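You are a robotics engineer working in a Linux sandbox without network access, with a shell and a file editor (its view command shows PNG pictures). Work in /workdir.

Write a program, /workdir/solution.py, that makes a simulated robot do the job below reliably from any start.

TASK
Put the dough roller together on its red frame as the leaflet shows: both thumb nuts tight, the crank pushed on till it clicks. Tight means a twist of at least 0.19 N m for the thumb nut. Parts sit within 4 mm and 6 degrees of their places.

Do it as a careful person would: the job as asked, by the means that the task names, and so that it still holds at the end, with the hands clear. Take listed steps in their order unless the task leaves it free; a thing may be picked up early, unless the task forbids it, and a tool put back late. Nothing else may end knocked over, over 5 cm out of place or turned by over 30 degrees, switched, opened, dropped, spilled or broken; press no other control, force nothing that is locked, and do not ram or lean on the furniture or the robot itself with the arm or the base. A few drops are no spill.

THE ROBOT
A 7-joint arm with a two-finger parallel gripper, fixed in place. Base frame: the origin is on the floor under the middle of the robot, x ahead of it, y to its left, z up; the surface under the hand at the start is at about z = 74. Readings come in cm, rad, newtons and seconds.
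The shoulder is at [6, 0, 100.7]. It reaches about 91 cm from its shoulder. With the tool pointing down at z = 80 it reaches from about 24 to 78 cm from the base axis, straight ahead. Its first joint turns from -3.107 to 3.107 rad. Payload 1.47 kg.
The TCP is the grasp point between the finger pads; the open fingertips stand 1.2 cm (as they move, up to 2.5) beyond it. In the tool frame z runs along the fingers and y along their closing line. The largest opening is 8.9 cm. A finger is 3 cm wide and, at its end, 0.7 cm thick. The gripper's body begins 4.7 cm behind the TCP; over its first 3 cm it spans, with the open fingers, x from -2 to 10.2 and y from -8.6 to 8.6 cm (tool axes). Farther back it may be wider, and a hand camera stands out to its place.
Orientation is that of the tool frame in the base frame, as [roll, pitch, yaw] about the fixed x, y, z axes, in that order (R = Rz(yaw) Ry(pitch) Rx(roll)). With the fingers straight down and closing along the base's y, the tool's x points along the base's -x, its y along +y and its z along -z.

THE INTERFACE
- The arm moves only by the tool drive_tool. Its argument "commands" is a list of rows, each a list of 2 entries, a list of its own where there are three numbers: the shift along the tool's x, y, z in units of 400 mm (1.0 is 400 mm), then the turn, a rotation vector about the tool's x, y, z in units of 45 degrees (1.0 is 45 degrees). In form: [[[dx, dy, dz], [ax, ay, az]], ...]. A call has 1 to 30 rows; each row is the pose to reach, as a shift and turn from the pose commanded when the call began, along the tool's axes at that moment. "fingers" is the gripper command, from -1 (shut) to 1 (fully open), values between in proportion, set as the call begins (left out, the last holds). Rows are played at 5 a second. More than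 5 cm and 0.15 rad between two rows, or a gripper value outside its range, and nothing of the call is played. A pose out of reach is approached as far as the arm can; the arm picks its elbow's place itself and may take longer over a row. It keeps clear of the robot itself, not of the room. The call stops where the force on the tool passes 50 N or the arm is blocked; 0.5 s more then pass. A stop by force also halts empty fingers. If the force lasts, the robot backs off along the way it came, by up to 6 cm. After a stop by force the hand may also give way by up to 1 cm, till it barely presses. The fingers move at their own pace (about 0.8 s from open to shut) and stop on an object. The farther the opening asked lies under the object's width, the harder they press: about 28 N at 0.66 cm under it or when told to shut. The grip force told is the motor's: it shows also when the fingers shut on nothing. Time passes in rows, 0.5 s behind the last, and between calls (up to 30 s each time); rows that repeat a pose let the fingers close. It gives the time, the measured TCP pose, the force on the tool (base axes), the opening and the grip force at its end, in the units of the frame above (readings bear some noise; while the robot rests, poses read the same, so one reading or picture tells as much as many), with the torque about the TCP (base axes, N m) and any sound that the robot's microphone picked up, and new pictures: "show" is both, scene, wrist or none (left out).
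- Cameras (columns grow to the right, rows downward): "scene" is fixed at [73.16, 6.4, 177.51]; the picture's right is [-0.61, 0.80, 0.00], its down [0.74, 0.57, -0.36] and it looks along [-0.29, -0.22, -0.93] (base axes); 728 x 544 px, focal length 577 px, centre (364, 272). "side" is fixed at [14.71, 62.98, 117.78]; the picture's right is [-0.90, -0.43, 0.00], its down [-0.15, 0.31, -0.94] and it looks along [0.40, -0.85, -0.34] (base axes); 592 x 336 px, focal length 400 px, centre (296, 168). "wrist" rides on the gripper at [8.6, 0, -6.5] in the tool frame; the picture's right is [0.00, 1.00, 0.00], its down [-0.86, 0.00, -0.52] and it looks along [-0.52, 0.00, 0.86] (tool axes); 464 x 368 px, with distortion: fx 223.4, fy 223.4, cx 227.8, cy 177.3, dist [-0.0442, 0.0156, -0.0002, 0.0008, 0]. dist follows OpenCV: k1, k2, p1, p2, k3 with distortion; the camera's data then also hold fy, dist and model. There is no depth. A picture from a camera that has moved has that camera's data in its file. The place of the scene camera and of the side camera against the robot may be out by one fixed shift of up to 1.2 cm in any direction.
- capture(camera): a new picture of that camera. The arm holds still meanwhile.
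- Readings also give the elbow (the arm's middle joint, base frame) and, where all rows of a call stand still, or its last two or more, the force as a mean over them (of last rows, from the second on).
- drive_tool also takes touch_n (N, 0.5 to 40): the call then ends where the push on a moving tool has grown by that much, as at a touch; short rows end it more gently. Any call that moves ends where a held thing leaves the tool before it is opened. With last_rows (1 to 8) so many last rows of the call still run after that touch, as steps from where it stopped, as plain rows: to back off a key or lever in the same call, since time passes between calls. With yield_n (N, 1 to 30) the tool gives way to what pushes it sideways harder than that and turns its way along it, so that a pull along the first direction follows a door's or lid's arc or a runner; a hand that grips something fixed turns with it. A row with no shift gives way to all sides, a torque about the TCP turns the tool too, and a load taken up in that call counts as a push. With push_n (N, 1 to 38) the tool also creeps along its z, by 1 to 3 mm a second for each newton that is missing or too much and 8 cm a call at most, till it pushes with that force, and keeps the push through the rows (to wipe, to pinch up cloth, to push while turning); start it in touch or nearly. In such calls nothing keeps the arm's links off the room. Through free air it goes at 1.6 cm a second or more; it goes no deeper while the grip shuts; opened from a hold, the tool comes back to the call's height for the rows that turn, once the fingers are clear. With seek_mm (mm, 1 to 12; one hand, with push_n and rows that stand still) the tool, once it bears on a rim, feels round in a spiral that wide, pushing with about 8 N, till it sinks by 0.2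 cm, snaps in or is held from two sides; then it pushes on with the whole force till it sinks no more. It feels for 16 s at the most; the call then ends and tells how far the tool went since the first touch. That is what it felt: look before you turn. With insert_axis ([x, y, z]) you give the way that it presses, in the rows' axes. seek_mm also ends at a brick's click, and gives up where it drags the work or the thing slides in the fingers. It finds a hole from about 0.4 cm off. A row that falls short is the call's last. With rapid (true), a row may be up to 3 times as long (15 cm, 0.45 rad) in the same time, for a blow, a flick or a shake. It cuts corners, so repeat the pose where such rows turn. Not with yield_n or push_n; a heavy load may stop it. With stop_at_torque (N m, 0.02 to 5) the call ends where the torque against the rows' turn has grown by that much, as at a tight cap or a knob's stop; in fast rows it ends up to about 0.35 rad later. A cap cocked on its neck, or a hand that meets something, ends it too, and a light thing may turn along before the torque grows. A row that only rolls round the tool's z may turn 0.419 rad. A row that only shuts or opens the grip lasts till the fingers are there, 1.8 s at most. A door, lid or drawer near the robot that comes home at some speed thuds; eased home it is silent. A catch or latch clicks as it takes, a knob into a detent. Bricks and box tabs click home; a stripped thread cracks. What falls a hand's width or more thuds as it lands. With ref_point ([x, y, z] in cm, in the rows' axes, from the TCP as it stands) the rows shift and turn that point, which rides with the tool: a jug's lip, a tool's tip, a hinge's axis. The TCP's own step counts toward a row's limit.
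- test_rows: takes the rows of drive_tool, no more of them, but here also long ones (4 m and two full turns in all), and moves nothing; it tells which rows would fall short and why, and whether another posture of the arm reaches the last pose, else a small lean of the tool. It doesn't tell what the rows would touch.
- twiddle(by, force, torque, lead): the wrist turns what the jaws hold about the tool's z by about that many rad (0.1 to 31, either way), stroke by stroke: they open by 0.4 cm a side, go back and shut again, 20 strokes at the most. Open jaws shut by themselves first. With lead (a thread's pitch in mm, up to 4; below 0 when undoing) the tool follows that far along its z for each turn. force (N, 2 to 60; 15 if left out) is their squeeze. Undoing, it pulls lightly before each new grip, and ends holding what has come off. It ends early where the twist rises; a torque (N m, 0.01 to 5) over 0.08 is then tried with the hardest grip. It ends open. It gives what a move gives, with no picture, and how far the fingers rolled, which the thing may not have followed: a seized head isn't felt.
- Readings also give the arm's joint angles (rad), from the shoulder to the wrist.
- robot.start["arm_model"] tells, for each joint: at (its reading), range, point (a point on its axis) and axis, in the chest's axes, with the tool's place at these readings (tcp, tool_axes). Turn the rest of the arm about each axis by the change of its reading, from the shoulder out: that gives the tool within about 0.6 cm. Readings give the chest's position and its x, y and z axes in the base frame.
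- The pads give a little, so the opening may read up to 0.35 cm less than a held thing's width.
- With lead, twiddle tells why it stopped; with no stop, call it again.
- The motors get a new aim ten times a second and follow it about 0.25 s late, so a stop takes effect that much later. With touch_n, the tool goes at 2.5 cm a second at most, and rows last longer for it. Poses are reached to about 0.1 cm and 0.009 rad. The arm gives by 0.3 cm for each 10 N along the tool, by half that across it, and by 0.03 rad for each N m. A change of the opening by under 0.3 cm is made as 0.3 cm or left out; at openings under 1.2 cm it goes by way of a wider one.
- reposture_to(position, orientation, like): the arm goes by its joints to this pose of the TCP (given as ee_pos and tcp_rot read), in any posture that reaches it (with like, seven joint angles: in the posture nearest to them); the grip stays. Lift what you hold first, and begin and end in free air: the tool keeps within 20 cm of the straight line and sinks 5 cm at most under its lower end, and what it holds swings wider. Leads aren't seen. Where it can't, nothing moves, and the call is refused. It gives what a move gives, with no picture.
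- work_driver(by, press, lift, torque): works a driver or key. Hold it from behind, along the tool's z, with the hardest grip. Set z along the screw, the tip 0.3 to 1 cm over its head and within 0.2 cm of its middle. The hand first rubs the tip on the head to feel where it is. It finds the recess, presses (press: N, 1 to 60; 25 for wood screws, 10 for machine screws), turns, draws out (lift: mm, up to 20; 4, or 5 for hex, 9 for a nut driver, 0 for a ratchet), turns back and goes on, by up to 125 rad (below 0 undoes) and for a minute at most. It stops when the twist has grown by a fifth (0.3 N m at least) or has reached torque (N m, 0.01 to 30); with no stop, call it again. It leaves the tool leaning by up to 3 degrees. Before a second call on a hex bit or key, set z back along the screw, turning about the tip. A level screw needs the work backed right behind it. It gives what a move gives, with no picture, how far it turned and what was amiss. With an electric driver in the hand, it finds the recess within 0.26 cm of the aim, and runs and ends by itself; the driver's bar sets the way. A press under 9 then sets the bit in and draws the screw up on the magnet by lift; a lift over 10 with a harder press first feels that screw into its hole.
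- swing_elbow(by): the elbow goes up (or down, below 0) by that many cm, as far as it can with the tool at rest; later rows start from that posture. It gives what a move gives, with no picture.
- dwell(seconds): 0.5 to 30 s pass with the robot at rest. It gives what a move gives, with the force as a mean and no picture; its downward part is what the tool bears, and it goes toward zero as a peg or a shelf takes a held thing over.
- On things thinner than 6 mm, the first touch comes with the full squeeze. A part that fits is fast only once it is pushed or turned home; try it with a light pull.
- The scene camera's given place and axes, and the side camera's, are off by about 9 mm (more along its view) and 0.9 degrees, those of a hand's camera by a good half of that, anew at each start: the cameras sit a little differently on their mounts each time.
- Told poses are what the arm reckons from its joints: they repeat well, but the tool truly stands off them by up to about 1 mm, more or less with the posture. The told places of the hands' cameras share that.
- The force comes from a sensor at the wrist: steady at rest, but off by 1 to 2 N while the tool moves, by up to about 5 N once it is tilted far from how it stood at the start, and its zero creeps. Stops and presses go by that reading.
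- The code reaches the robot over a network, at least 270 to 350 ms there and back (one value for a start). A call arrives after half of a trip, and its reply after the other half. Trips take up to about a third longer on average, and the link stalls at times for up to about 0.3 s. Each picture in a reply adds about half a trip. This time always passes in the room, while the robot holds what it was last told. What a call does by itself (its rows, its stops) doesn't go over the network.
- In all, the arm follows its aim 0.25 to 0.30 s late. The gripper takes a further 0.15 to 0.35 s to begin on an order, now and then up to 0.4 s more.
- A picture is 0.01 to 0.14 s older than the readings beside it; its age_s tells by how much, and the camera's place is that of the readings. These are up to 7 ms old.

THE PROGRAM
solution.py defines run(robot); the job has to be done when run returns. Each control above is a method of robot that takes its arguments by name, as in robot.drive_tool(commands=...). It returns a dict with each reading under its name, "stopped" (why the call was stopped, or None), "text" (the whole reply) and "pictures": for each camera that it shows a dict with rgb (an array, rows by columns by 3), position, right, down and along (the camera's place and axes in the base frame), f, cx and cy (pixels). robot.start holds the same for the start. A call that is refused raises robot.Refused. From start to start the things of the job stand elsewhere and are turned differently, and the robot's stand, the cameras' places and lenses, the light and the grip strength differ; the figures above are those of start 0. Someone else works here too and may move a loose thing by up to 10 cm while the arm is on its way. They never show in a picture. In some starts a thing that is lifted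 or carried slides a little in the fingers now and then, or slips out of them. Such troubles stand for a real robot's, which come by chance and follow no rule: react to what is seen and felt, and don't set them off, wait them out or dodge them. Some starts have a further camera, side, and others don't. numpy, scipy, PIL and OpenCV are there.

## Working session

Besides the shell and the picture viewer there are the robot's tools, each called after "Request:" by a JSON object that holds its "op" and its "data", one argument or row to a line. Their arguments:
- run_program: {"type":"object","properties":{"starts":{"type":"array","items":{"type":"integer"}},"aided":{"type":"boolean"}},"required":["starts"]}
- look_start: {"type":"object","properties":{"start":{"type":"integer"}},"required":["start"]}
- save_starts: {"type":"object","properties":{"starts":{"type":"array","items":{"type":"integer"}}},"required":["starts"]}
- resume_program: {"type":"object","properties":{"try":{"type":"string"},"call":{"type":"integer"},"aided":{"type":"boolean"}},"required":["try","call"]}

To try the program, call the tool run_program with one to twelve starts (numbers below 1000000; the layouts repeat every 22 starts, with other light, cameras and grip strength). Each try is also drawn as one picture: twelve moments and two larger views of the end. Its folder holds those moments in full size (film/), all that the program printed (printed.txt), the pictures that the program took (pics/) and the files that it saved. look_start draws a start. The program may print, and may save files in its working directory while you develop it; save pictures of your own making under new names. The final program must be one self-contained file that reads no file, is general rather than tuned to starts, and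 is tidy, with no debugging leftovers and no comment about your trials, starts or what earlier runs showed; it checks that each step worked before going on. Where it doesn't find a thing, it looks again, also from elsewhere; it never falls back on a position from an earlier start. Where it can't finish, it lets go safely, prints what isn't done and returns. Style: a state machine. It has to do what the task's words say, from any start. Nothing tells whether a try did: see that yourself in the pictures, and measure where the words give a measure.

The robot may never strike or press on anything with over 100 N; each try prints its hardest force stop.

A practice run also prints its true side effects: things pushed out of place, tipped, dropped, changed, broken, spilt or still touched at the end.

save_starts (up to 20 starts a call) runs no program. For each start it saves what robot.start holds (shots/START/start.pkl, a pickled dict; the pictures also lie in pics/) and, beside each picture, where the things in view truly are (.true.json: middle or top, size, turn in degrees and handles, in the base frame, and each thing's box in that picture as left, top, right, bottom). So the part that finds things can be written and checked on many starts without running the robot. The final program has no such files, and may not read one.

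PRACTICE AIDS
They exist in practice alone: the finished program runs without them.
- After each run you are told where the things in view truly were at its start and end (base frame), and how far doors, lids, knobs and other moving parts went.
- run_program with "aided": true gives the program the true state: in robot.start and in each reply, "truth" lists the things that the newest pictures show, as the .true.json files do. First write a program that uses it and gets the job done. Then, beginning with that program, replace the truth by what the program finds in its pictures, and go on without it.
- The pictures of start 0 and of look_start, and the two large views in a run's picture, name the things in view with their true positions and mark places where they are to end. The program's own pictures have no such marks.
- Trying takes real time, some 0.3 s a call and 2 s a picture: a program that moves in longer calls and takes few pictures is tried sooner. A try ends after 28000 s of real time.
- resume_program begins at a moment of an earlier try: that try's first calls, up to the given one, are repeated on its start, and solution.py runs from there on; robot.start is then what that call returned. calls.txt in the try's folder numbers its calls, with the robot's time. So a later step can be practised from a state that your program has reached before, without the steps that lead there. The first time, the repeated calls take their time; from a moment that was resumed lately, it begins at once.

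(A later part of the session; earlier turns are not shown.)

```bash
cd /workdir; cat src/e_world.py src/f_survey.py
```

```text
# ---------------------------------------------------------------- what is where

class Part:
    """A part of the kit. It is `tumbled` when it may lie in any way, and `elusive` once a whole search has missed it."""

    def __init__(self, kind):
        self.kind, self.pose, self.fitted = kind, None, False
        self.last_seen, self.bound_for = None, np.zeros(3)
        self.tumbled = self.elusive = False

    @property
    def loose(self):
        return self.pose is not None and not self.fitted

    @property
    def body(self):
        return self.kind.shape, self.pose


class Bench:
    """Knows where the things are, and moves the arm among them."""

    def __init__(self, robot):
        self.arm = Arm(robot)
        self.frame = self.leaflet = self.rest = None
        kinds = [LONG_ROLLER, SHORT_ROLLER, PLATE, BOARD, BOARD, CRANK] + 2 * [BRASS, SPACER, TOP_BLOCK, NUT]
        self.parts = [Part(kind) for kind in kinds]
        self.held = self.in_hand = self.lay = self.fumbled = None
        self.shunned = []

    def fixtures(self):
        known = [(FRAME.shape, self.frame), (LEAFLET, self.leaflet)] + [p.body for p in self.parts if p.fitted]
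        return [body for body in known if body[1] is not None]

    def bodies(self, *but):
        loose = [p.body for p in self.parts if p.loose and p is not self.held]
        rest = [] if self.rest is None else [(ROLLER_REST, self.rest)]
        skipped = [p.pose for p in but]
        return [body for body in self.fixtures() + loose + rest if not any(body[1] is T for T in skipped)]

    def clearance(self, T, opening, bodies, within=2.0, load=None):
        """The least distance of the hand, the forearm and a load (shape, pose in the hand) to the bodies."""
        movers = [(hand_shape(opening), T)] + ([(load[0], T @ load[1])] if load else [])
        spine = self.arm.spine(T)
        least = min(within, spine[:, 2].min() - 6.5 - TABLE)
        for shape, U in bodies + [(fence, self.frame) for fence in FENCES if self.leaflet is not None]:
            least = min(least, shape.distance(apply(inverse(U), spine)).min() - 6.5)
            for mover, V in movers:
                least = gap(mover, V, shape, U, max(least, 0.01)) if least > 0 else least
        return least

    def headroom(self, T, opening, load):
        """The height over the table of the lowest point of the hand and its load."""
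        movers = [(hand_shape(opening), T)] + ([(load[0], T @ load[1])] if load else [])
        return min(shape.lowest(U) for shape, U in movers) - TABLE

    def detours(self, start, goal):
        """The best few rows of places to pass so that a load is not carried over the frame or close by it without need."""
        a, b, hub = (complex(*apply(inverse(self.frame), p)[:2]) for p in (start[:3, 3], goal[:3, 3], self.arm.shoulder))
        corners = [complex(x, y) for x in (-19, 13) for y in (-18, 18)]
        porches = [complex(x, b.imag) for x in (-19, 13)] + [complex(b.real, y) for y in (-18, 18)]
        ways = [list(way) for count in range(3) for way in itertools.permutations(corners, count)]

        def cost(way):
            arcs = [hub + np.geomspace(p - hub, q - hub, 20) for p, q in zip([a] + way, way + [b])]
            near = [ramp(np.hypot(np.maximum(abs(arc.real) - 7, 0), np.maximum(abs(arc.imag) - 8, 0)), 11, 0) for arc in arcs]
            return sum(1 + abs(arc[-1] - arc[0]) * (1 + 8 * (share ** 2).mean()) for arc, share in zip(arcs, near))

        ways = sorted(ways + [way + [porch] for way in ways for porch in porches], key=cost)[:4]
        return [[self.frame @ flat(place.real, place.imag, 0, 0) for place in way]
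                for way in ways if cost(way) < 1.25 * cost(ways[0])]

    def outlines(self, goal):
        """The corners, in polar form, of ever higher paths to the goal."""
        arm, ways = self.arm, [[]]
        a, b = arm.posture(), arm.polar(goal)
        if self.held:
            start, end = (T @ self.in_hand for T in (arm.aim, goal))
            ways = [[shifted(T, (goal - end)[:3, 3]) for T in way] for way in self.detours(start, end)]
        if not ways[0]:
            yield [a, b]
        for z, way in itertools.product(TABLE + np.arange(8, 34, 3), ways):
            passes = [np.r_[arm.polar(T)[:2], z, (a + (b - a) * (k + 1) / len(way))[3:]] for k, T in enumerate(way)]
            top = max(z, b[2])
            if z > min(a[2], b[2]):
                yield [a, np.r_[a[:2], max(z, a[2]), a[3:]], *passes, *(np.r_[q[:2], top, q[3:]] for q in passes[-1:] + [b]), b]

    def route(self, goal, opening):
        """A free path to the goal: straight if that is clear, else over an arch that is high enough."""
        arm, bodies = self.arm, self.bodies()
        load = (self.held.kind.shape, self.in_hand) if self.held else None
        ends = [(T, self.clearance(T, opening, bodies, load=load)) for T in (arm.aim, goal)]
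        floor = min([2.0] + [self.headroom(T, opening, load) - 0.3 for T, _ in ends])
        for widest, knots in itertools.product((1.8, 0.7, 0.15), self.outlines(goal)):
            path = []
            for q, r in zip(knots, knots[1:]):
                A, B = arm.unpolar(q), arm.unpolar(r)
                turn = abs(r[0] + r[3] - q[0] - q[3]) + 1.2 * norm((r - q)[4:]) + 0.5 * abs(r[0] - q[0]) * norm(q[4:])
                count = int(np.ceil(max(apart(A, B) / 3.8, turn / 0.135) - 1e-6))
                path += [arm.unpolar(q + (r - q) * (k + 1) / count) for k in range(count)]
            slack = min(1.0, arm.slack(goal), arm.slack(arm.aim))
            path = [arm.pulled_in(T, slack) for T in path[:-1]] + [goal]
            halves = [between(A, B, 0.5) for A, B in zip([arm.aim] + path, path)]
            for T in path[:-1] + halves:
                margin = min([widest] + [0.6 * room + 0.2 * apart(T, end) for end, room in ends])
                if self.headroom(T, opening, load) < floor or self.clearance(T, opening, bodies, load=load) < margin - 0.05:
                    break
            else:
                return [T for A, B in zip([arm.aim] + path, path) for T in self.split(A, B)]
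        raise Setback("no free way")

    @staticmethod
    def split(A, B):
        count = int(max(apart(A, B) / 4.9, norm(turn_of(inverse(A) @ B)) / 0.148)) + 1
        return [between(A, B, (k + 1) / count) for k in range(count)]

    def untangle(self, bearing, twist):
        """Brings the arm into its plain posture, high above the table."""
        arm, q = self.arm, self.arm.posture()
        if q[2] < TABLE + 29:
            arm.follow(arm.line(arm.pulled_in(at_height(arm.aim, TABLE + 30)), 4.0))
        arm.straighten(arm.unpolar(np.array([bearing, 46, TABLE + 32, twist, 0, 0])))

    def travel(self, goal, opening=None, show=None):
        arm = self.arm
        for _ in range(2):
            path = self.route(goal, arm.opening if opening is None else max(opening, arm.opening))
            if arm.follow(path + [goal] * bool(show), opening, show):
                return
            if arm.reply["stopped"]:
                break
            self.untangle(arm.polar(self.frame)[0], arm.polar(goal)[3])
        raise Setback("the arm was held up on its way")

    def viewpoint(self, target, distance, yaw, lean=(0, 0)):
        """The tool pose from which the hand's camera looks at a point."""
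        T = tool_pose((0, 0, 0), yaw, lean)
        return shifted(T, target - apply(T, CAMERA_PLACE + distance * CAMERA_LOOK))

    def look(self, goal, opening=None):
        self.travel(self.arm.pulled_in(goal), opening, "wrist")
        return self.arm.picture()

    def rise(self):
        """Takes the hand straight up, till it is clear of what stands round it."""
        arm = self.arm
        near_frame = self.frame is not None and apart(at_height(arm.at, TABLE), self.frame) < 16
        height = TABLE + (22 if near_frame else 10)
        if arm.at[2, 3] < height:
            arm.follow(arm.line(arm.pulled_in(at_height(arm.aim, height), 0.6)))

    def withdraw(self):
        bearing, _, _, twist, _, _ = self.arm.posture()
        self.travel(self.arm.unpolar(np.array([bearing, 40, TABLE + 32, twist, 0, 0])))
# ---------------------------------------------------------------- finding things

def remounted(picture, T, x):
    """Where a thing at T would seem to be if the camera sat otherwise on its mount by x."""
    return picture.pose @ inverse(pose(x[:3], x[3:6])) @ inverse(picture.pose) @ T


def spot_frame(pictures):
    """The rough place of the frame, as the largest red patch on the table; None if there is none."""
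    overhead = Overhead(pictures, [], (50, 0), (45, 70), 0.5)
    red = cv2.blur(overhead.layer(TABLE + 2, "red")[1].astype(np.float32), (29, 29))
    return overhead.grid[np.unravel_index(red.argmax(), red.shape)] if red.max() > 0.45 else None


def measure_frame(bench, near, views):
    """Finds the frame's pose and the true mount of the hand's camera together, from views all round."""
    guesses = [T for p in views for T in Overhead([p], [], near, (18, 18), 0.3).candidates(FRAME, FRAME.lyings[0], 1)]
    if len(guesses) < 3:
        return False
    yaw = np.angle(np.exp(4j * np.array([yaw_of(T) for T in guesses])).sum()) / 4
    middle = np.median([T[:2, 3] for T in guesses], axis=0)
    T = max((flat(*middle, yaw + k * np.pi / 2) for k in range(4)),
            key=lambda T: sum(p.tint_at("white", apply(T, LABEL), [(FRAME.shape, raised(T, -0.1))]) or 0 for p in views))
    sightings = [(p, FRAME.shape, lambda x, p=p: remounted(p, slid(T, x[6:]), x), []) for p in views]
    x = fit(sightings, (0.5, 0.5, 0.5, 0.01, 0.01, 0.01, 1, 1, 0.1), (14, 12, 10, 8, 6, 5, 4, 3, 2, 1.5, 1.5))
    if min(p.support(FRAME.shape, place(x), [])[0] for p, _, place, _ in sightings) < 0.3:
        return False
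    bench.arm.mounts["wrist"] = bench.arm.mounts["wrist"] @ pose(x[:3], x[3:6])
    bench.frame = slid(T, x[6:])
    return True


def find_leaflet(bench, pictures):
    """The pose of the leaflet, which stands behind the frame."""
    slope = pose(turn=(0, -LEAFLET_SLOPE, 0))
    guesses = np.array([bench.frame @ flat(x, y, yaw * DEG, 0) @ slope
                        for x in np.arange(14, 36, 1.0) for y in np.arange(-18, 18, 1.5) for yaw in range(-12, 13, 2)])
    rim, inward = LEAFLET.points[::3], np.cross(Z, LEAFLET.tangents[::3]) * -0.9
    score = np.zeros(len(guesses))
    for picture in pictures:
        level, seen = picture.plain.mean(axis=2), picture.uncovered([(FRAME.shape, bench.frame)])
        inner, outer = (picture.project(points @ guesses[:, :3, :3].transpose(0, 2, 1) + guesses[:, None, :3, 3])
                        for points in (rim + inward, rim - inward))
        step = np.clip(sample(level, inner) - sample(level, outer), -0.2, 0.2)
        score += (step * sample(seen, inner) * sample(seen, outer)).mean(axis=1)
    T = guesses[score.argmax()]
    return slid(T, fit([(p, LEAFLET, lambda x: slid(T, x), bench.fixtures()) for p in pictures], (1, 1, 0.05), (5, 3, 2)))


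def grounds(bench, part):
    """The middles of the raised flat tops on which a dropped part may come to lie."""
    slabs = [p for p in bench.parts if p.kind in (BOARD, PLATE, CRANK) and p is not part and p.pose is not None]
    tops = [p.kind.shape.middle(p.pose) + 0.5 * Z for p in slabs if abs(p.pose[2, 2]) > 0.99]
    levels = [(bench.frame, BASE_TOP), (bench.rest, 0.8)] + [(bench.frame, STUD_TOP - 0.3)] * (part.kind in (BOARD, PLATE))
    return tops + [T[:3, 3] + Z * height for T, height in levels if T is not None]


def belief(bench, part, T, pictures):
    """How sure it is that a loose part is at T; not at all where it is mostly hidden or off the open table."""
    bodies, middle = bench.bodies(part), part.kind.shape.middle(T)
    x, y, _ = apply(inverse(bench.frame), middle)
    _, across, before = apply(inverse(bench.leaflet), middle)
    if x < -32 or y < -55 or before < 0 and abs(across) < LEAFLET_WIDTH / 2 + 2:
        return 0.0
    share = max(picture.support(part.kind.shape, T, bodies)[1] for picture in pictures)
    return rate(part.kind, T, pictures, bodies) * ramp(share, 0.1, 0.45)


def sighting(bench, part, T, pictures):
    """A guess at a loose part's pose, refined, and how sure it is."""
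    T = settle_on_table(part.kind, T, pictures, bench.bodies(part))
    return T, belief(bench, part, T, pictures)


def propped(bench, part, T, pictures):
    """A guess at a loose part's pose, refined on the chance that it leans on something, and how sure it is."""
    pivot = pose(apply(T, part.kind.patch).mean(axis=0))

    def place(x):
        return pivot @ pose(x[:3], x[3:]) @ inverse(pivot) @ T

    sightings = [(picture, part.kind.shape, place, bench.bodies(part)) for picture in pictures]
    U = place(fit(sightings, (1, 1, 1, 0.3, 0.3, 0.3), (12, 10, 8, 6, 5, 4, 3, 2, 2)))
    return U, belief(bench, part, U, pictures) - 0.12


def can_rest(bench, part, T):
    """Whether the part, at this pose, would be borne by something and sunk in nothing that it could not have pushed."""
    shape = part.kind.shape
    cores = apply(T, (shape.lo + shape.hi) / 2)
    light = [ROLLER_REST] + [p.kind.shape for p in bench.parts if p.loose and p.kind.size < 0.7 * part.kind.size]
    borne = shape.lowest(T) < TABLE + (1.0 if part.kind in (LONG_ROLLER, SHORT_ROLLER) else 0.35)
    for other, U in bench.bodies(part):
        room = min(gap(shape, T, other, U, 0.5), other.distance(apply(inverse(U), cores)).min())
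        if room < -0.35 and other not in light:
            return False
        borne |= room < 0.35
    return borne and shape.lowest(T) > TABLE - 0.3


def turned_over(kind, T, attitudes, scatter, pictures, bodies):
    """The likeliest poses of a part that is about where T has it, and on the same ground, but in another attitude."""
    near, wobble = np.linspace(-scatter, scatter, 13), span(-5, 5, 5) * DEG
    moves = changes_over((near, near, (0,), (0,), (0,), wobble))[1]
    pivot, found = pose(apply(T, kind.anchor)), []
    for attitude in attitudes:
        period, tried = kind.period if abs(attitude[2, 2]) > 0.999 else 2 * np.pi, []
        for yaw in np.arange(0, period + 0.01, 15 * DEG):
            U = pivot @ flat(0, 0, yaw, 0) @ attitude @ pose(-kind.anchor)
            U = raised(U, kind.shape.lowest(T) - kind.shape.lowest(U))
            guesses = pivot @ moves @ inverse(pivot) @ U
            score = sum(picture.supports(kind.shape, U, guesses, bodies) for picture in pictures)
            tried.append((score.max(), guesses[score.argmax()]))
        found += sorted(tried, key=lambda f: -f[0])[:3]
    return [U for _, U in sorted(found, key=lambda f: -f[0])[:max(9, len(attitudes))]]


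def ranked(bench, part, sightings, others=()):
    """Sightings of a dropped part, the surest first; a pose in which it could not rest counts for less."""
    judged = [(T, sure * (0.7 if sure > 0.2 and not can_rest(bench, part, T) else 1)) for T, sure in sightings]
    return sorted([*others, *judged], key=lambda f: -f[1])


def find_part(bench, part, pictures, middle, half):
    """Looks on a stretch of the table for a part that lies as it was laid out."""
    part.pose = None
    guesses = Overhead(pictures, bench.bodies(), middle, half, 0.2).candidates(part.kind, part.kind.lyings[0], 2)
    T, sure = max((sighting(bench, part, T, pictures) for T in guesses), key=lambda f: f[1], default=(None, 0))
    if sure < 0.75 or max(half) < 40: print(f"  find {part.kind.name[:9]} {sure:.2f}", T is not None and T[:3, 3].round(1))  # DEV
    if sure > 0.55:
        part.pose = part.last_seen = T


def leads(bench, part, pictures, middle, half):
    """Sightings of a dropped part round a place, lying in any way and on any thing."""
    kind, bodies, cell = part.kind, bench.bodies(), 0.2 if half > 8 else 0.1
    overheads = [Overhead(pictures, bodies, middle, (half, half), cell)]
    for top in grounds(bench, part):
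        low, high = np.maximum(top[:2] - 12, middle - half), np.minimum(top[:2] + 12, middle + half)
        if (high - low > 6).all():
            overheads.append(Overhead(pictures, bodies, (low + high) / 2, (high - low) / 2, cell, top[2]))
    guesses = [T for overhead in overheads for lying in kind.lyings
               for T in overhead.candidates(kind, lying, 3 if half > 15 and overhead.ground == TABLE else 2)]
    found = ranked(bench, part, (sighting(bench, part, T, pictures) for T in guesses))
    if kind in (LONG_ROLLER, SHORT_ROLLER, CRANK):
        spot, strength = overheads[0].blob(kind.tint)
        T = flat(*spot, 0) @ kind.lyings[-1].pose
        found.append((shifted(T, (T[:3, 3] - apply(T, kind.anchor)) * (1, 1, 0)), 0.5 * strength))
    return sorted(found, key=lambda f: -f[1])


def make_out(bench, part, pictures, middle):
    """Tells from close pictures how a dropped part lies: flat in some way, a little tilted, or leaning steeply."""
    kind, part.pose = part.kind, None
    bodies = bench.bodies()
    pictures = [picture.without(bodies) for picture in pictures]
    found = leads(bench, part, pictures, middle, 5 + 0.5 * kind.size)
    if not found:
        return
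    seed = found[0][0]
    guesses = turned_over(kind, seed, [pose(turn=turn_of(lying.pose)) for lying in kind.lyings], 1.2, pictures, bodies)
    found = ranked(bench, part, (sighting(bench, part, T, pictures) for T in guesses), found)
    if found[0][1] < 0.8:
        found = ranked(bench, part, (propped(bench, part, T, pictures) for T, _ in found[:6]), found)
    if found[0][1] < (0.65 if kind in (BOARD, PLATE) else 0.8) and kind.slants:
        guesses = turned_over(kind, seed, kind.slants, 2.4, pictures, bodies)
        found = ranked(bench, part, (propped(bench, part, T, pictures) for T in guesses), found)
    print(f"  make {kind.name[:9]}", brief(kind, found, 0.5), [round(float(max([s for T, s in found if kind.lying_of(T) is lying] + [0])), 2) for lying in kind.lyings])  # DEV
    if found[0][1] > (0.68 if kind is SPACER else 0.55) - 0.1 * part.elusive:
        part.pose = part.last_seen = found[0][0]


def brief(kind, found, far):  # DEV
    some = []  # DEV
    for f in found:  # DEV
        some += [f] * all(apart(f[0], g[0]) > far for g in some)  # DEV
    return " ".join(f"{kind.shape.middle(T).round(1)}L{kind.lyings.index(kind.lying_of(T))}{'t' * int(kind.is_tilted(T))}={sure:.2f}" for T, sure in some[:3])  # DEV


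def refresh(bench, picture):
    """Brings what is known of the loose parts in view up to date; returns those that are not where they were."""
    gone = []
    for part in bench.parts:
        if not part.loose or part is bench.held or part.tumbled:
            continue
        was, sharpness = part.pose, picture.sharpness(part.pose[:3, 3])
        if was[2, 3] > TABLE + part.kind.lying_of(was).pose[2, 3] + 2 or part.kind.is_tilted(was):
            continue
        if sharpness < 6.5 or picture.support(*part.body, bench.bodies(part))[1] < 0.75:
            continue
        T, sure = sighting(bench, part, was, [picture])
        if sure < 0.9 or sharpness > 11:
            stance = flat(*was[:2, 3], 0)
            near = span(-0.6, 0.6, 1.5 / sharpness)
            turns = span(-0.12, 0.12, 0.04) if part.kind.period else (0,)
            T, sure = track(part.kind, was, stance, (near, near, (0,), (0,), (0,), turns),
                            (1, 1, 1e-6, 1e-6, 1e-6, 0.3 if part.kind.period else 1e-6), [picture], bench.bodies(part))
        print(f"  see {part.kind.name[:9]} moved {apart(T, was):.2f} sure {sure:.2f}") if sure < 0.7 or apart(T, was) > 0.3 else 0  # DEV
        if sure > 0.55:
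            part.pose = part.last_seen = T
        elif sharpness > 8:
            gone.append(part)
    return gone


def keep_track(bench, picture):
    """Follows the loose parts in view; those that have gone are sought nearby."""
    for part in refresh(bench, picture):
        if part.kind.lying_of(part.pose) is part.kind.lyings[0]:
            find_part(bench, part, [picture], part.pose[:2, 3], (14, 14))
        else:
            part.tumbled = True


def overview(bench, target, distance, twist=np.pi):
    """A picture of a place on the table from above it, taken as near to this twist and distance as can be."""
    arm = bench.arm
    bearing = arm.polar(flat(*target[:2], 0))[0]
    outward = np.array([np.cos(bearing), np.sin(bearing)])
    for extra, turn, lean in itertools.product((0, 5, 10, 16), (0, 0.5, 1), span(0, 40, 8) * DEG):
        T = bench.viewpoint(target, distance + extra, bearing + twist + turn * (np.pi - twist), lean * outward)
        if arm.reaches(T) and bench.clearance(T, FULL_OPENING, bench.bodies()) > 1.5:
            return bench.look(T, FULL_OPENING)
    return bench.look(arm.unpolar(np.array([bearing, 60, TABLE + 32, np.pi, 0.3, 0])), FULL_OPENING)


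def examine(bench, part):
    """Looks closely at a part from two sides, to tell in which way it lies."""
    target = part.kind.shape.middle(part.pose)
    twists = (125 * DEG, 235 * DEG)[::1 if bench.arm.posture()[3] < np.pi else -1]
    views = [overview(bench, target, 15 + 0.6 * part.kind.size, twist) for twist in twists]
    part.pose = None
    for view in views:
        refresh(bench, view)
    make_out(bench, part, views, target[:2])
    DEBUG.extend((p, [part.body] * (part.pose is not None)) for p in views)  # DEV
    part.tumbled = part.pose is None


def follow_leads(bench, part, views, place, least, ruled_out):
    """Takes a close look at the likeliest places that these views show for a dropped part."""
    bodies, looks = bench.bodies(), 0
    found = leads(bench, part, [view.without(bodies) for view in views], place[:2], 24)
    print(f"  leads {part.kind.name[:9]}", brief(part.kind, found, 3))  # DEV
    for T, sure in found:
        spot = apply(T, part.kind.anchor)[:2]
        if sure > least and looks < 2 and all(norm(spot - other) > 3 for other in ruled_out):
            part.pose, looks = T, looks + 1
            examine(bench, part)
            if part.pose is not None:
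                return
            ruled_out.append(spot)


def seek(bench, part, attempt):
    """Looks for a missing part, first where it was last, then all over the table."""
    places = [apply(bench.frame, (x, y, 0)) for x, y in ((-16, -38), (12, -40), (13, -8), (-16, -8), (-14, 24), (12, 24))]
    if part.last_seen is not None:
        places.sort(key=lambda place: norm(place - part.last_seen[:3, 3]))
        places.insert(0, at_height(part.last_seen, TABLE)[:3, 3])
    ruled_out = []
    for place in places:
        views = []
        for twists, least in (((180,), 0.3), ((105, 255), 0.18))[:2 if part.tumbled or part.last_seen is not None else 1]:
            views += [overview(bench, place, 30 - attempt / 2, (twist + wrap(10 * attempt, 120)) * DEG) for twist in twists]
            refresh(bench, views[-1])
            for other in bench.parts:
                if other.pose is None and not other.tumbled:
                    find_part(bench, other, views, place[:2], (24, 24))
            if part.tumbled:
                follow_leads(bench, part, views, place, least if place is places[0] or attempt > 3 else 0.45, ruled_out)
            if part.pose is not None:
                return
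    part.tumbled = part.elusive = True
    raise Deadlock("the %s is not to be seen" % part.kind.name)


def survey(bench, attempt):
    """Finds the frame, the leaflet and the loose parts."""
    arm = bench.arm
    near = spot_frame([arm.picture("scene"), arm.picture("wrist")])
    for bearing in (0, -0.7, 0.7):
        if near is None:
            picture = bench.look(arm.unpolar(np.array([bearing, 48, TABLE + 36, np.pi, 0, 0])), FULL_OPENING)
            near = spot_frame([picture, arm.picture("scene")])
    if near is None:
        raise Setback("the frame is not to be seen")
    bench.frame = flat(*near, 0)
    bearing = arm.polar(bench.frame)[0]
    twists = np.array([25, 115, 205, 295] if arm.posture()[3] < np.pi else [335, 245, 155, 65]) * DEG
    if abs(arm.reply["joint angles"][2]) > 0.5:
        bench.untangle(bearing, twists[0])
    views = [bench.look(bench.viewpoint(np.r_[near, TABLE + 7], 29 + attempt, bearing + twist), FULL_OPENING) for twist in twists]
    if not measure_frame(bench, near, views):
        raise Setback("the frame could not be measured")
    bench.leaflet = find_leaflet(bench, views)
    views += [overview(bench, apply(bench.frame, (x, y, 0)), 34) for x, y in ((4, -33), (0, 24))]
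    reach = abs(bench.frame[:2, :2]) @ (32, 46)
    for part in bench.parts:
        find_part(bench, part, views, apply(bench.frame, (0, -7, 0))[:2], reach)
    rollers = [part.pose for part in bench.parts if part.kind in (LONG_ROLLER, SHORT_ROLLER) and part.loose]
    if len(rollers) == 2:
        bench.rest = at_height(between(*rollers, 0.5), TABLE)
```

```bash
cd /workdir; cat src/g_grasp.py
```

```text
# ---------------------------------------------------------------- taking and putting down

DRAGGING = 8.0


class Pinch:
    """A way to take a lying part: where the fingertips end, the tool's yaw and the width between the pads."""

    def __init__(self, tip, yaw, width):
        self.tip, self.yaw, self.width = np.array(tip, float), yaw, width

    def tool(self, lean=0.0, askew=0.0, ahead=None):
        """The tool's pose, leaned about the closing line, with the middle of the fingertips `ahead` of the tip."""
        if ahead is None:
            ahead = 1.5 * (np.cos(lean) - max(0.2, 1 - abs(lean) / (31 * DEG)))
        upright = tool_pose((0, 0, 0), self.yaw + askew)
        T = upright @ pose(turn=(0, lean, 0))
        middle = self.tip + np.sign(lean) * ahead * upright[:3, 0] + 1.5 * abs(np.sin(lean)) * Z
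        return shifted(T, middle - apply(T, tip_length(self.width) * Z))


def both_ways(tip, yaw, width):
    return [Pinch(tip, yaw, width), Pinch(np.multiply(tip, (-1, -1, 1)), yaw + np.pi, width)]


def all_round(tip, width):
    return [Pinch(tip, yaw * DEG, width) for yaw in range(0, 360, 15)]


def fitting_options(part, lying):
    """The pinches, with the tool's poses, from which a part can go straight to its seat."""
    kind, height, side = part.kind, lying.pose[2, 3], lying.pose[0, 0]
    if kind is BOARD:
        face = lying.pose[1, 2]
        across, height = (-1.3, 9.35) if part.bound_for[0] > 0 else (0.9, 8.95)
        pinch = Pinch((face * across, 0, height), np.arctan2(0, face), 1.0)
        return [(pinch, pinch.tool(15 * DEG, ahead=0), None, 0.0)]
    if kind in (LONG_ROLLER, SHORT_ROLLER):
        pinches = [Pinch((0, 1.0, height - 0.8), -np.pi / 2, 3.2)]
    else:
        pinches = {BRASS: both_ways((0, 0, 0.6), 0, 1.9), SPACER: both_ways((0, 0, 2.15), 0, 1.9),
                   TOP_BLOCK: both_ways((0, 0, 1.2), 0, 1.9), PLATE: both_ways((0, 0, 0.2), np.pi / 2, 5.4),
                   NUT: all_round((0, 0, 0.4), 2.6), CRANK: [Pinch((side * CRANK_ARM, -1.9, 0.25), np.pi / 2, 1.7)]}[kind]
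    return [(pinch, pinch.tool(), None, 0.0) for pinch in pinches]


def extent(kind, lying):
    return abs(lying.pose[:3, :3]) @ (kind.shape.hi.max(axis=0) - kind.shape.lo.min(axis=0))


def fetching_pinches(kind, lying):
    """The pinches by which a part can be moved on the table."""
    (width, length, _), height, side = extent(kind, lying), lying.pose[2, 3], lying.pose[0, 0]
    if kind in (LONG_ROLLER, SHORT_ROLLER):
        return [Pinch((0, y, height - 0.8), v * np.pi / 2, 3.2) for v in (-1, 1) for y in (0.7, -1.5, 3)]
    if lying.edgewise:
        return both_ways((0, 0, lying.level - 1.6), np.pi / 2 * lying.flips, 1.0)
    if kind in (BOARD, PLATE):
        return [p for z in (0.15, 0.4) for y in (0, -2, 2, -4, 4) for p in both_ways((0, y, z), np.pi / 2, width)]
    if kind is CRANK:
        return [Pinch((side * CRANK_ARM, -1.9, 0.2), v * np.pi / 2, 1.7) for v in (-1, 1)] \
            + [Pinch((side * 0.2, HUB_LENGTH / 2, 0.2), yaw, HUB_LENGTH) for yaw in (0, np.pi)]
    if kind is NUT and lying.flips != 1:
        return all_round((0, 0, 0.2), 2.6) + all_round((0, 0, 0.85), 2.6)
    return [p for z in (0.25, 0.9) for s in (0, -0.8, 0.8)
            for p in both_ways((s, 0, z), 0, length) + both_ways((0, s / 2, z), np.pi / 2, width)]


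class Grasp:
    """The tool's pose on a part, the opening to come with, and the part's attitude for putting it down again."""

    def __init__(self, width, tool, opening, attitude=None, askew=0.0):
        self.width, self.tool, self.opening, self.attitude, self.askew = width, tool, opening, attitude, askew


def approach_room(bench, part, T, opening, way=Z):
    """The hand's least distance to other things as it comes to T from this side."""
    if hand_shape(opening).lowest(T) < TABLE - 0.05:
        return 0.0
    bodies, room = bench.bodies(part), 1.0
    for back in (0, 2.5, 5, 8):
        room = bench.clearance(shifted(T, back * way), opening, bodies, room) if room > 0 else room
    return room


def first_free(bench, part, where, options, slack):
    """The first of the options (pinch, tool, attitude, askew) that is in reach and has room, as a Grasp."""
    lying = part.kind.lying_of(where).pose
    stance = where @ inverse(lying)
    options = [option for option in options if bench.arm.reaches(stance @ option[1], slack)
               and not any(abs(stance @ option[1] - T).max() < 0.5 for T in bench.shunned)][:400]
    for spare, room in ((1.5, 0.7), (1.0, 0.35), (0.7, 0.15)):
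        for pinch, tool, attitude, askew in options:
            opening = min(pinch.width + spare + 3.2 * abs(np.sin(askew)), FULL_OPENING)
            if approach_room(bench, part, stance @ tool, opening) >= room:
                return Grasp(pinch.width, inverse(lying) @ tool, opening, attitude, askew)
    return None


def righting_options(kind, lying):
    """Leaning pinches from which a tipped part can be turned a quarter toward upright and set down."""
    for pinch in fetching_pinches(kind, lying):
        for lean, roll in ((52 * DEG, -1), (-28 * DEG, 1)):
            axis = pinch.tool()[:3, 1]
            rolled = kind.lying_of(pose(turn=axis * roll * np.pi / 2) @ lying.pose)
            depth = abs(pinch.tool()[:3, 0]) @ extent(kind, lying) / 2 if kind is not NUT or lying.flips == 1 else 1.3
            if rolled.flips < lying.flips and norm(pinch.tip) < 0.3:
                tool = pinch.tool(lean, ahead=depth + 0.2 - 1.5 * np.cos(lean))
                yield pinch, tool, pose(turn=axis * roll * 80 * DEG) @ lying.pose, 0.0


def standing_options(lying):
    """Leaning pinches near the end of a board, from which it can be stood on its other end."""
    height, width = (2.8, 1.0) if lying.edgewise else (0.12, 5.0)
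    for lean, end in itertools.product((34, 26, 42, -24, -14, -4), (1, -1)):
        pinch = Pinch((0, end * 4.0, height), end * np.sign(lean) * np.pi / 2, width)
        yield pinch, pinch.tool(lean * DEG), pose(turn=(end * np.pi / 2, 0, 0)) @ lying.pose, 0.0


def useful_grasp(bench, part, where):
    """A grasp that brings the job on: one to fit the part with, or to turn it toward the way it has to lie for that."""
    kind, arm = part.kind, bench.arm
    lying = kind.lying_of(where)
    stance = where @ inverse(lying.pose)
    if lying.flips:
        options = standing_options(lying) if kind is BOARD else righting_options(kind, lying)
        options = [o for o in options if arm.bend(stance @ o[1]) > 8 * DEG and arm.polar(stance @ o[1])[4] > -30 * DEG]
    else:
        options = sorted(fitting_options(part, lying), key=lambda o: abs(arm.polar(stance @ o[1])[3] - np.pi))
    return first_free(bench, part, where, options, 1.2)


def fetching_grasp(bench, part):
    """Any grasp that takes the part where it lies, as upright and as square as may be; or None."""
    lying = part.kind.lying_of(part.pose)
    stance, options = part.pose @ inverse(lying.pose), []
    askews = (0,) if part.kind is NUT else (0, -10, 10, -20, 20)
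    for pinch, askew, lean in itertools.product(fetching_pinches(part.kind, lying), askews, range(-48, 49, 4)):
        tool = pinch.tool(lean * DEG, askew * DEG)
        if bench.arm.slack(stance @ tool) > 0.8:
            _, _, _, twist, _, sideways = bench.arm.polar(stance @ tool)
            cost = abs(lean) + 1.2 * abs(askew) + 20 * abs(sideways) + 5 * abs(twist - np.pi)
            options.append((cost + 6 * norm(pinch.tip) + 2 * pinch.width, (pinch, tool, lying.pose, askew * DEG)))
    return first_free(bench, part, part.pose, [option for _, option in sorted(options, key=lambda o: o[0])], 0.8)


def pick(bench, part, grasp):
    """Goes down on the part from above it, shuts the fingers and lifts it a little."""
    arm, T, lying = bench.arm, part.pose @ grasp.tool, part.kind.lying_of(part.pose)
    if lying.edgewise:
        bench.travel(raised(T, 4), grasp.opening)
    else:
        arm.follow(arm.line(raised(T, 3.2)), grasp.opening)
    if not arm.follow(arm.line(T, 0.5), touch_n=4):
        bench.shunned.append(T)
        raise Setback("the fingers met something on their way down")
    arm.drive([T] * 5, 0, show="none" if lying.edgewise else "wrist")
    if not -0.5 < arm.opening - grasp.width < 0.3 + 4.2 * abs(grasp.askew):
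        arm.grip(grasp.opening)
        part.tumbled = bench.fumbled is part
        bench.fumbled = part
        raise Setback("the fingers did not get hold of the " + part.kind.name)
    stance = flat(*apply(T, tip_length(grasp.width) * Z)[:2], yaw_of(T))
    part.pose = squared = stance @ pose(turn=(0, 0, grasp.askew)) @ inverse(stance) @ part.pose
    if not lying.edgewise:
        near, yaw = span(-0.4, 0.4, 0.1), 0.05 if part.kind.period else 1e-6
        turns = np.linspace(0, -grasp.askew, 9 if grasp.askew else 1)
        part.pose, sure = track(part.kind, squared, stance, (near, near, (0,), (0,), (0,), turns),
                                (0.3, 0.3, 1e-6, 1e-6, 1e-6, yaw), [arm.picture()], bench.bodies(part))
        print(f"  took {(inverse(stance) @ part.pose)[:2, 3].round(2) - (inverse(stance) @ squared)[:2, 3].round(2)} sure {sure:.2f} w {arm.opening}")  # DEV
        DEBUG.append((arm.picture(), [part.body]))  # DEV
    bench.held, bench.in_hand, bench.lay, arm.holding = part, inverse(arm.at) @ part.pose, lying, grasp.width
    arm.follow(arm.line(arm.pulled_in(raised(T, 4), 0.6)))
    if (abs(inverse(bench.frame) @ T)[:2, 3] < 8).all():
        bench.rise()


def slides(bench, part):
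    """The shifts by which a part could slide over its ground, those toward room and easy reach first."""
    bodies, found = bench.bodies(part), []

    def room(shift, within):
        return min(gap(part.kind.shape, shifted(part.pose, shift), *body, within) for body in bodies)

    tight = min(room(0.1 * Z, 1), 0) - 0.25
    for heading in span(0, 345, 15) * DEG:
        shifts = np.outer(span(1, DRAGGING, 1), apply(flat(0, 0, heading, 0), X))
        for shift in list(itertools.takewhile(lambda shift: room(shift + 0.1 * Z, 1) > tight, shifts))[2:][-1:]:
            radius = bench.arm.polar(shifted(part.pose, shift))[1]
            found.append((max(abs(radius - 54), 10) - room(shift, 5) - room(shift + 3 * Z, 8) - 0.5 * norm(shift), shift))
    return [shift for _, shift in sorted(found, key=lambda f: f[0])]


def presses(bench, part):
    """The tool's poses in which the shut fingertips bear on a part's top, the upright and central ones first."""
    shape, hand = part.kind.shape, hand_shape(0)
    inner = np.array(list(itertools.product(*np.linspace(shape.lo.min(axis=0), shape.hi.max(axis=0), 17).T)))
    inner = apply(part.pose, inner[shape.distance(inner) < -0.1])
    spots, middle = [], inner.mean(axis=0)
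    off = norm((inner - middle)[:, :2])
    crown = np.r_[middle[:2], inner[off < off.min() + 1.5, 2].max()]
    for spot in sorted(inner[inner[:, 2] > inner[:, 2].max() - 0.3], key=lambda p: -norm((p - middle)[:2])) + [crown]:
        if all(norm((spot - other)[:2]) > 0.4 * np.ptp(inner[:, :2], axis=0).mean() for other in spots):
            spots.append(spot + 0.15 * (Z + (middle - spot) * (1, 1, 0)))
    found = []
    headings = [bench.arm.polar(part.pose)[0], *(yaw_of(bench.frame) + span(0, 315, 45) * DEG)]
    for lean, heading, twist in itertools.product((0, 12, 24, 36, 48), headings, span(0, 270, 90) * DEG):
        T = tool_pose((0, 0, 0), heading + twist, lean * DEG * np.array([np.cos(heading), np.sin(heading)]))
        tips = apply(T, hand.points)
        foot = tips[tips[:, 2] < tips[:, 2].min() + 0.03].mean(axis=0)
        for spot in spots if lean or not twist else ():
            found.append((lean + 4 * norm((spot - middle)[:2]), shifted(T, spot - foot)))
            if abs(T[2, 0]) < 0.01:
                found.append((found[-1][0] + 10, shifted(found[-1][1], np.sign((spot - middle) @ T[:3, 0]) * T[:3, 0])))
    return [T for _, T in sorted(found, key=lambda f: f[0])]


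def plan_drag(bench, part):
    """The tool's poses at both ends of a stroke that drags a part to a better place, and the way out from them."""
    arm, others, starts = bench.arm, bench.bodies(part), []

    def free(T):
        return arm.reaches(T, 0.6) and arm.bend(T) > -10 * DEG and bench.clearance(T, 0, others, 0.3) > 0.15

    for T in filter(free, presses(bench, part)):
        starts += [(T, way) for way in (Z, -T[:3, 2]) if approach_room(bench, part, T, 0, way) > 0.15][:1]
        if len(starts) > 30:
            break
    for share, shift, (T, way) in itertools.product((1, 0.5), slides(bench, part), starts):
        end = shifted(T, share * shift)
        if all(map(free, arm.line(end, 1.0, T)[::-1])) and approach_room(bench, part, end, 0, way) > 0.15:
            return T, end, way
    raise Deadlock("there is no way to take the " + part.kind.name)


def drag(bench, part):
    """Bears lightly on a part that cannot be taken where it lies, and draws it along."""
    arm, (start, end, way) = bench.arm, plan_drag(bench, part)
    print("  drag", (inverse(bench.frame) @ start)[:3, 3].round(1), (inverse(bench.frame) @ end)[:3, 3].round(1), (arm.polar(start) * [1 / DEG, 1, 1, 1 / DEG, 1 / DEG, 1 / DEG]).round(), way.round(1), "#", arm.robot.calls())  # DEV
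    bench.travel(shifted(start, 8 * way), 0)
    if arm.follow(arm.line(raised(shifted(start, way), 0.3), 0.5), touch_n=4):
        arm.follow(arm.line(raised(start, 0.5), 0.3) + arm.line(raised(start, -0.8), 0.2, raised(start, 0.5)), touch_n=3)
        depth = start[2, 3] - arm.aim[2, 3] + 0.2
        DEBUG.append((arm.picture(), [part.body]))  # DEV
        arm.follow(arm.line(raised(end, -depth), 0.5, raised(start, -depth)), touch_n=10)
        print("  dragged", (arm.at - end)[:3, 3].round(2), arm.force, arm.reply["stopped"])  # DEV
    arm.follow(arm.line(arm.pulled_in(raised(shifted(arm.aim, 7 * way), 1), 0.6)))
    part.pose = part.last_seen = shifted(part.pose, 0.6 * (end - start)[:3, 3])
    part.tumbled = True


def measure_hold(bench, picture):
    """Sees how the held part sits in the fingers, which may have let it slide or swing."""
    kind, was = bench.held.kind, picture.tool @ bench.in_hand
    pads = picture.tool @ pose((0, 0, tip_length(bench.arm.holding) - 0.6))
    spans = [span(-0.5, 0.5, 0.1), span(-0.4, 0.4, 0.1), span(-0.2, 0.8, 0.1), (0,), span(-0.12, 0.12, 0.04), (0,)]
    spread = [0.2, 0.2, 0.1, 0.01, 0.05, 0.01]
    if bench.lay.edgewise:
        spans[::2], spread[::2] = [(0,)] * 3, [1e-6] * 3
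    T, sure = track(kind, was, pads, spans, spread, [picture], bench.fixtures())
    bench.in_hand = inverse(picture.tool) @ T
    D = inverse(pads) @ T @ inverse(was) @ pads  # DEV
    print(f"  hold {D[:3, 3].round(2)} {(turn_of(D) / DEG).round(1)} sure {sure:.2f} w {bench.arm.opening}")  # DEV
    DEBUG.append((picture, [(kind.shape, T)]))  # DEV


def let_go(bench, spare, *way):
    """Opens the fingers a little and takes the hand away, by these shifts from where it is."""
    arm, part, width = bench.arm, bench.held, max(bench.arm.holding, bench.arm.opening)
    part.pose = part.last_seen = arm.at @ bench.in_hand
    bench.held = arm.holding = None
    arm.grip(width + spare, 5)
    path = [arm.aim]
    for shift in way:
        path += arm.line(arm.pulled_in(shifted(arm.aim, shift), 0.6), 2.0 if shift[2] > 1 else 0.5, path[-1])
    arm.follow(path[1:])


def note_loss(bench):
    """Marks the part that has left the fingers as lying anyhow near here, and opens the fingers again."""
    arm, part, width = bench.arm, bench.held, bench.arm.holding
    part.pose, part.last_seen, part.tumbled = None, arm.at @ bench.in_hand, True
    print("  lost at", (inverse(bench.frame) @ part.last_seen)[:3, 3].round(1), "#", arm.robot.calls())  # DEV
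    bench.held = arm.holding = None
    arm.grip(width + 0.6)


def set_on_table(bench, T):
    """The held part's pose T at the height where the part, or else the hand, comes down on the table."""
    hand = hand_shape(bench.arm.holding).lowest(T @ inverse(bench.in_hand))
    return raised(T, TABLE - min(bench.held.kind.shape.lowest(T), hand - 0.1))


def free_spot(bench, attitude, taken):
    """A pose on the table, in this attitude, at which the held part can be put down and be taken again."""
    arm, part = bench.arm, bench.held
    lying = part.kind.lying_of(attitude)
    flipping = part.kind.is_tilted(attitude)
    level = set_on_table(bench, raised(attitude, TABLE))
    tool = level @ inverse(bench.in_hand)
    lean = np.arccos(np.clip(-tool[2, 2], -1, 1))
    pointing, facing = np.arctan2(tool[1, 2], tool[0, 2]), yaw_of(tool)
    if flipping or lying is not bench.lay:
        turns = [turn * DEG - pointing for turn in (-90, 90)]
    elif lean > 0.3:
        turns = [turn * DEG - pointing for turn in (0, -25, 25, -55, 55, -90, 90)]
    else:
        turns = [turn * DEG - facing for turn in (0, -45, 45, -90, 90)]
    spots, bodies, awkward = [], bench.bodies(part), flipping or lying.flips or part.kind is BOARD
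    for x, y in itertools.product(span(-22, 18, 2.5), span(-46, 34, 2.5)):
        place = apply(bench.frame, (x, y, 0))
        bearing, radius = arm.polar(pose(place))[:2]
        best = 54 if awkward else 68 if lean > 0.3 else np.clip(radius, 45, 66)
        vacant = all(norm((place - T[:3, 3])[:2]) > 9 for T in taken)
        for rank, turn in enumerate(turns if vacant and 42 < radius < 69 else ()):
            cost = norm(place - part.pose[:3, 3]) + 2 * abs(radius - best) + 2.5 * rank
            spots.append((cost, flat(*place[:2], bearing + turn, 0) @ level))
    for room in (5, 3) if awkward else (2.5, 1.2):
        for _, spot in sorted(spots, key=lambda s: s[0]):
            T = spot @ inverse(bench.in_hand)
            if arm.reaches(T) and all(gap(part.kind.shape, spot, *body, room) >= room for body in bodies) \
                    and approach_room(bench, part, T, arm.holding + 1.2) > 0.8 \
                    and (flipping or useful_grasp(bench, part, spot)):
                return spot
    raise Setback("there is no free place on the table")


def put_down(bench, attitude):
    """Sets the held part on a free place of the table, and on another one if something turns out to lie there."""
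    arm, part, taken = bench.arm, bench.held, []
    while True:
        spot = free_spot(bench, attitude, taken)
        measure_hold(bench, bench.look(raised(spot, 3) @ inverse(bench.in_hand)))
        T = set_on_table(bench, spot) @ inverse(bench.in_hand)
        near = raised(T, 0.7)
        arm.follow(arm.line(near, 0.5) + arm.line(raised(T, -0.3), 0.25, near), touch_n=3)
        print(f"  put {arm.at[2, 3] - T[2, 3]:.2f}")  # DEV
        if arm.at[2, 3] < T[2, 3] + 0.8 or len(taken) == 2:
            break
        taken.append(spot)
        arm.follow(arm.line(arm.pulled_in(raised(arm.aim, 3), 0.6)))
    let_go(bench, 1.2, 5 * Z)
    part.pose = at_height(spot, TABLE + part.kind.lying_of(spot).pose[2, 3])
    part.tumbled = part.kind.is_tilted(attitude)
```

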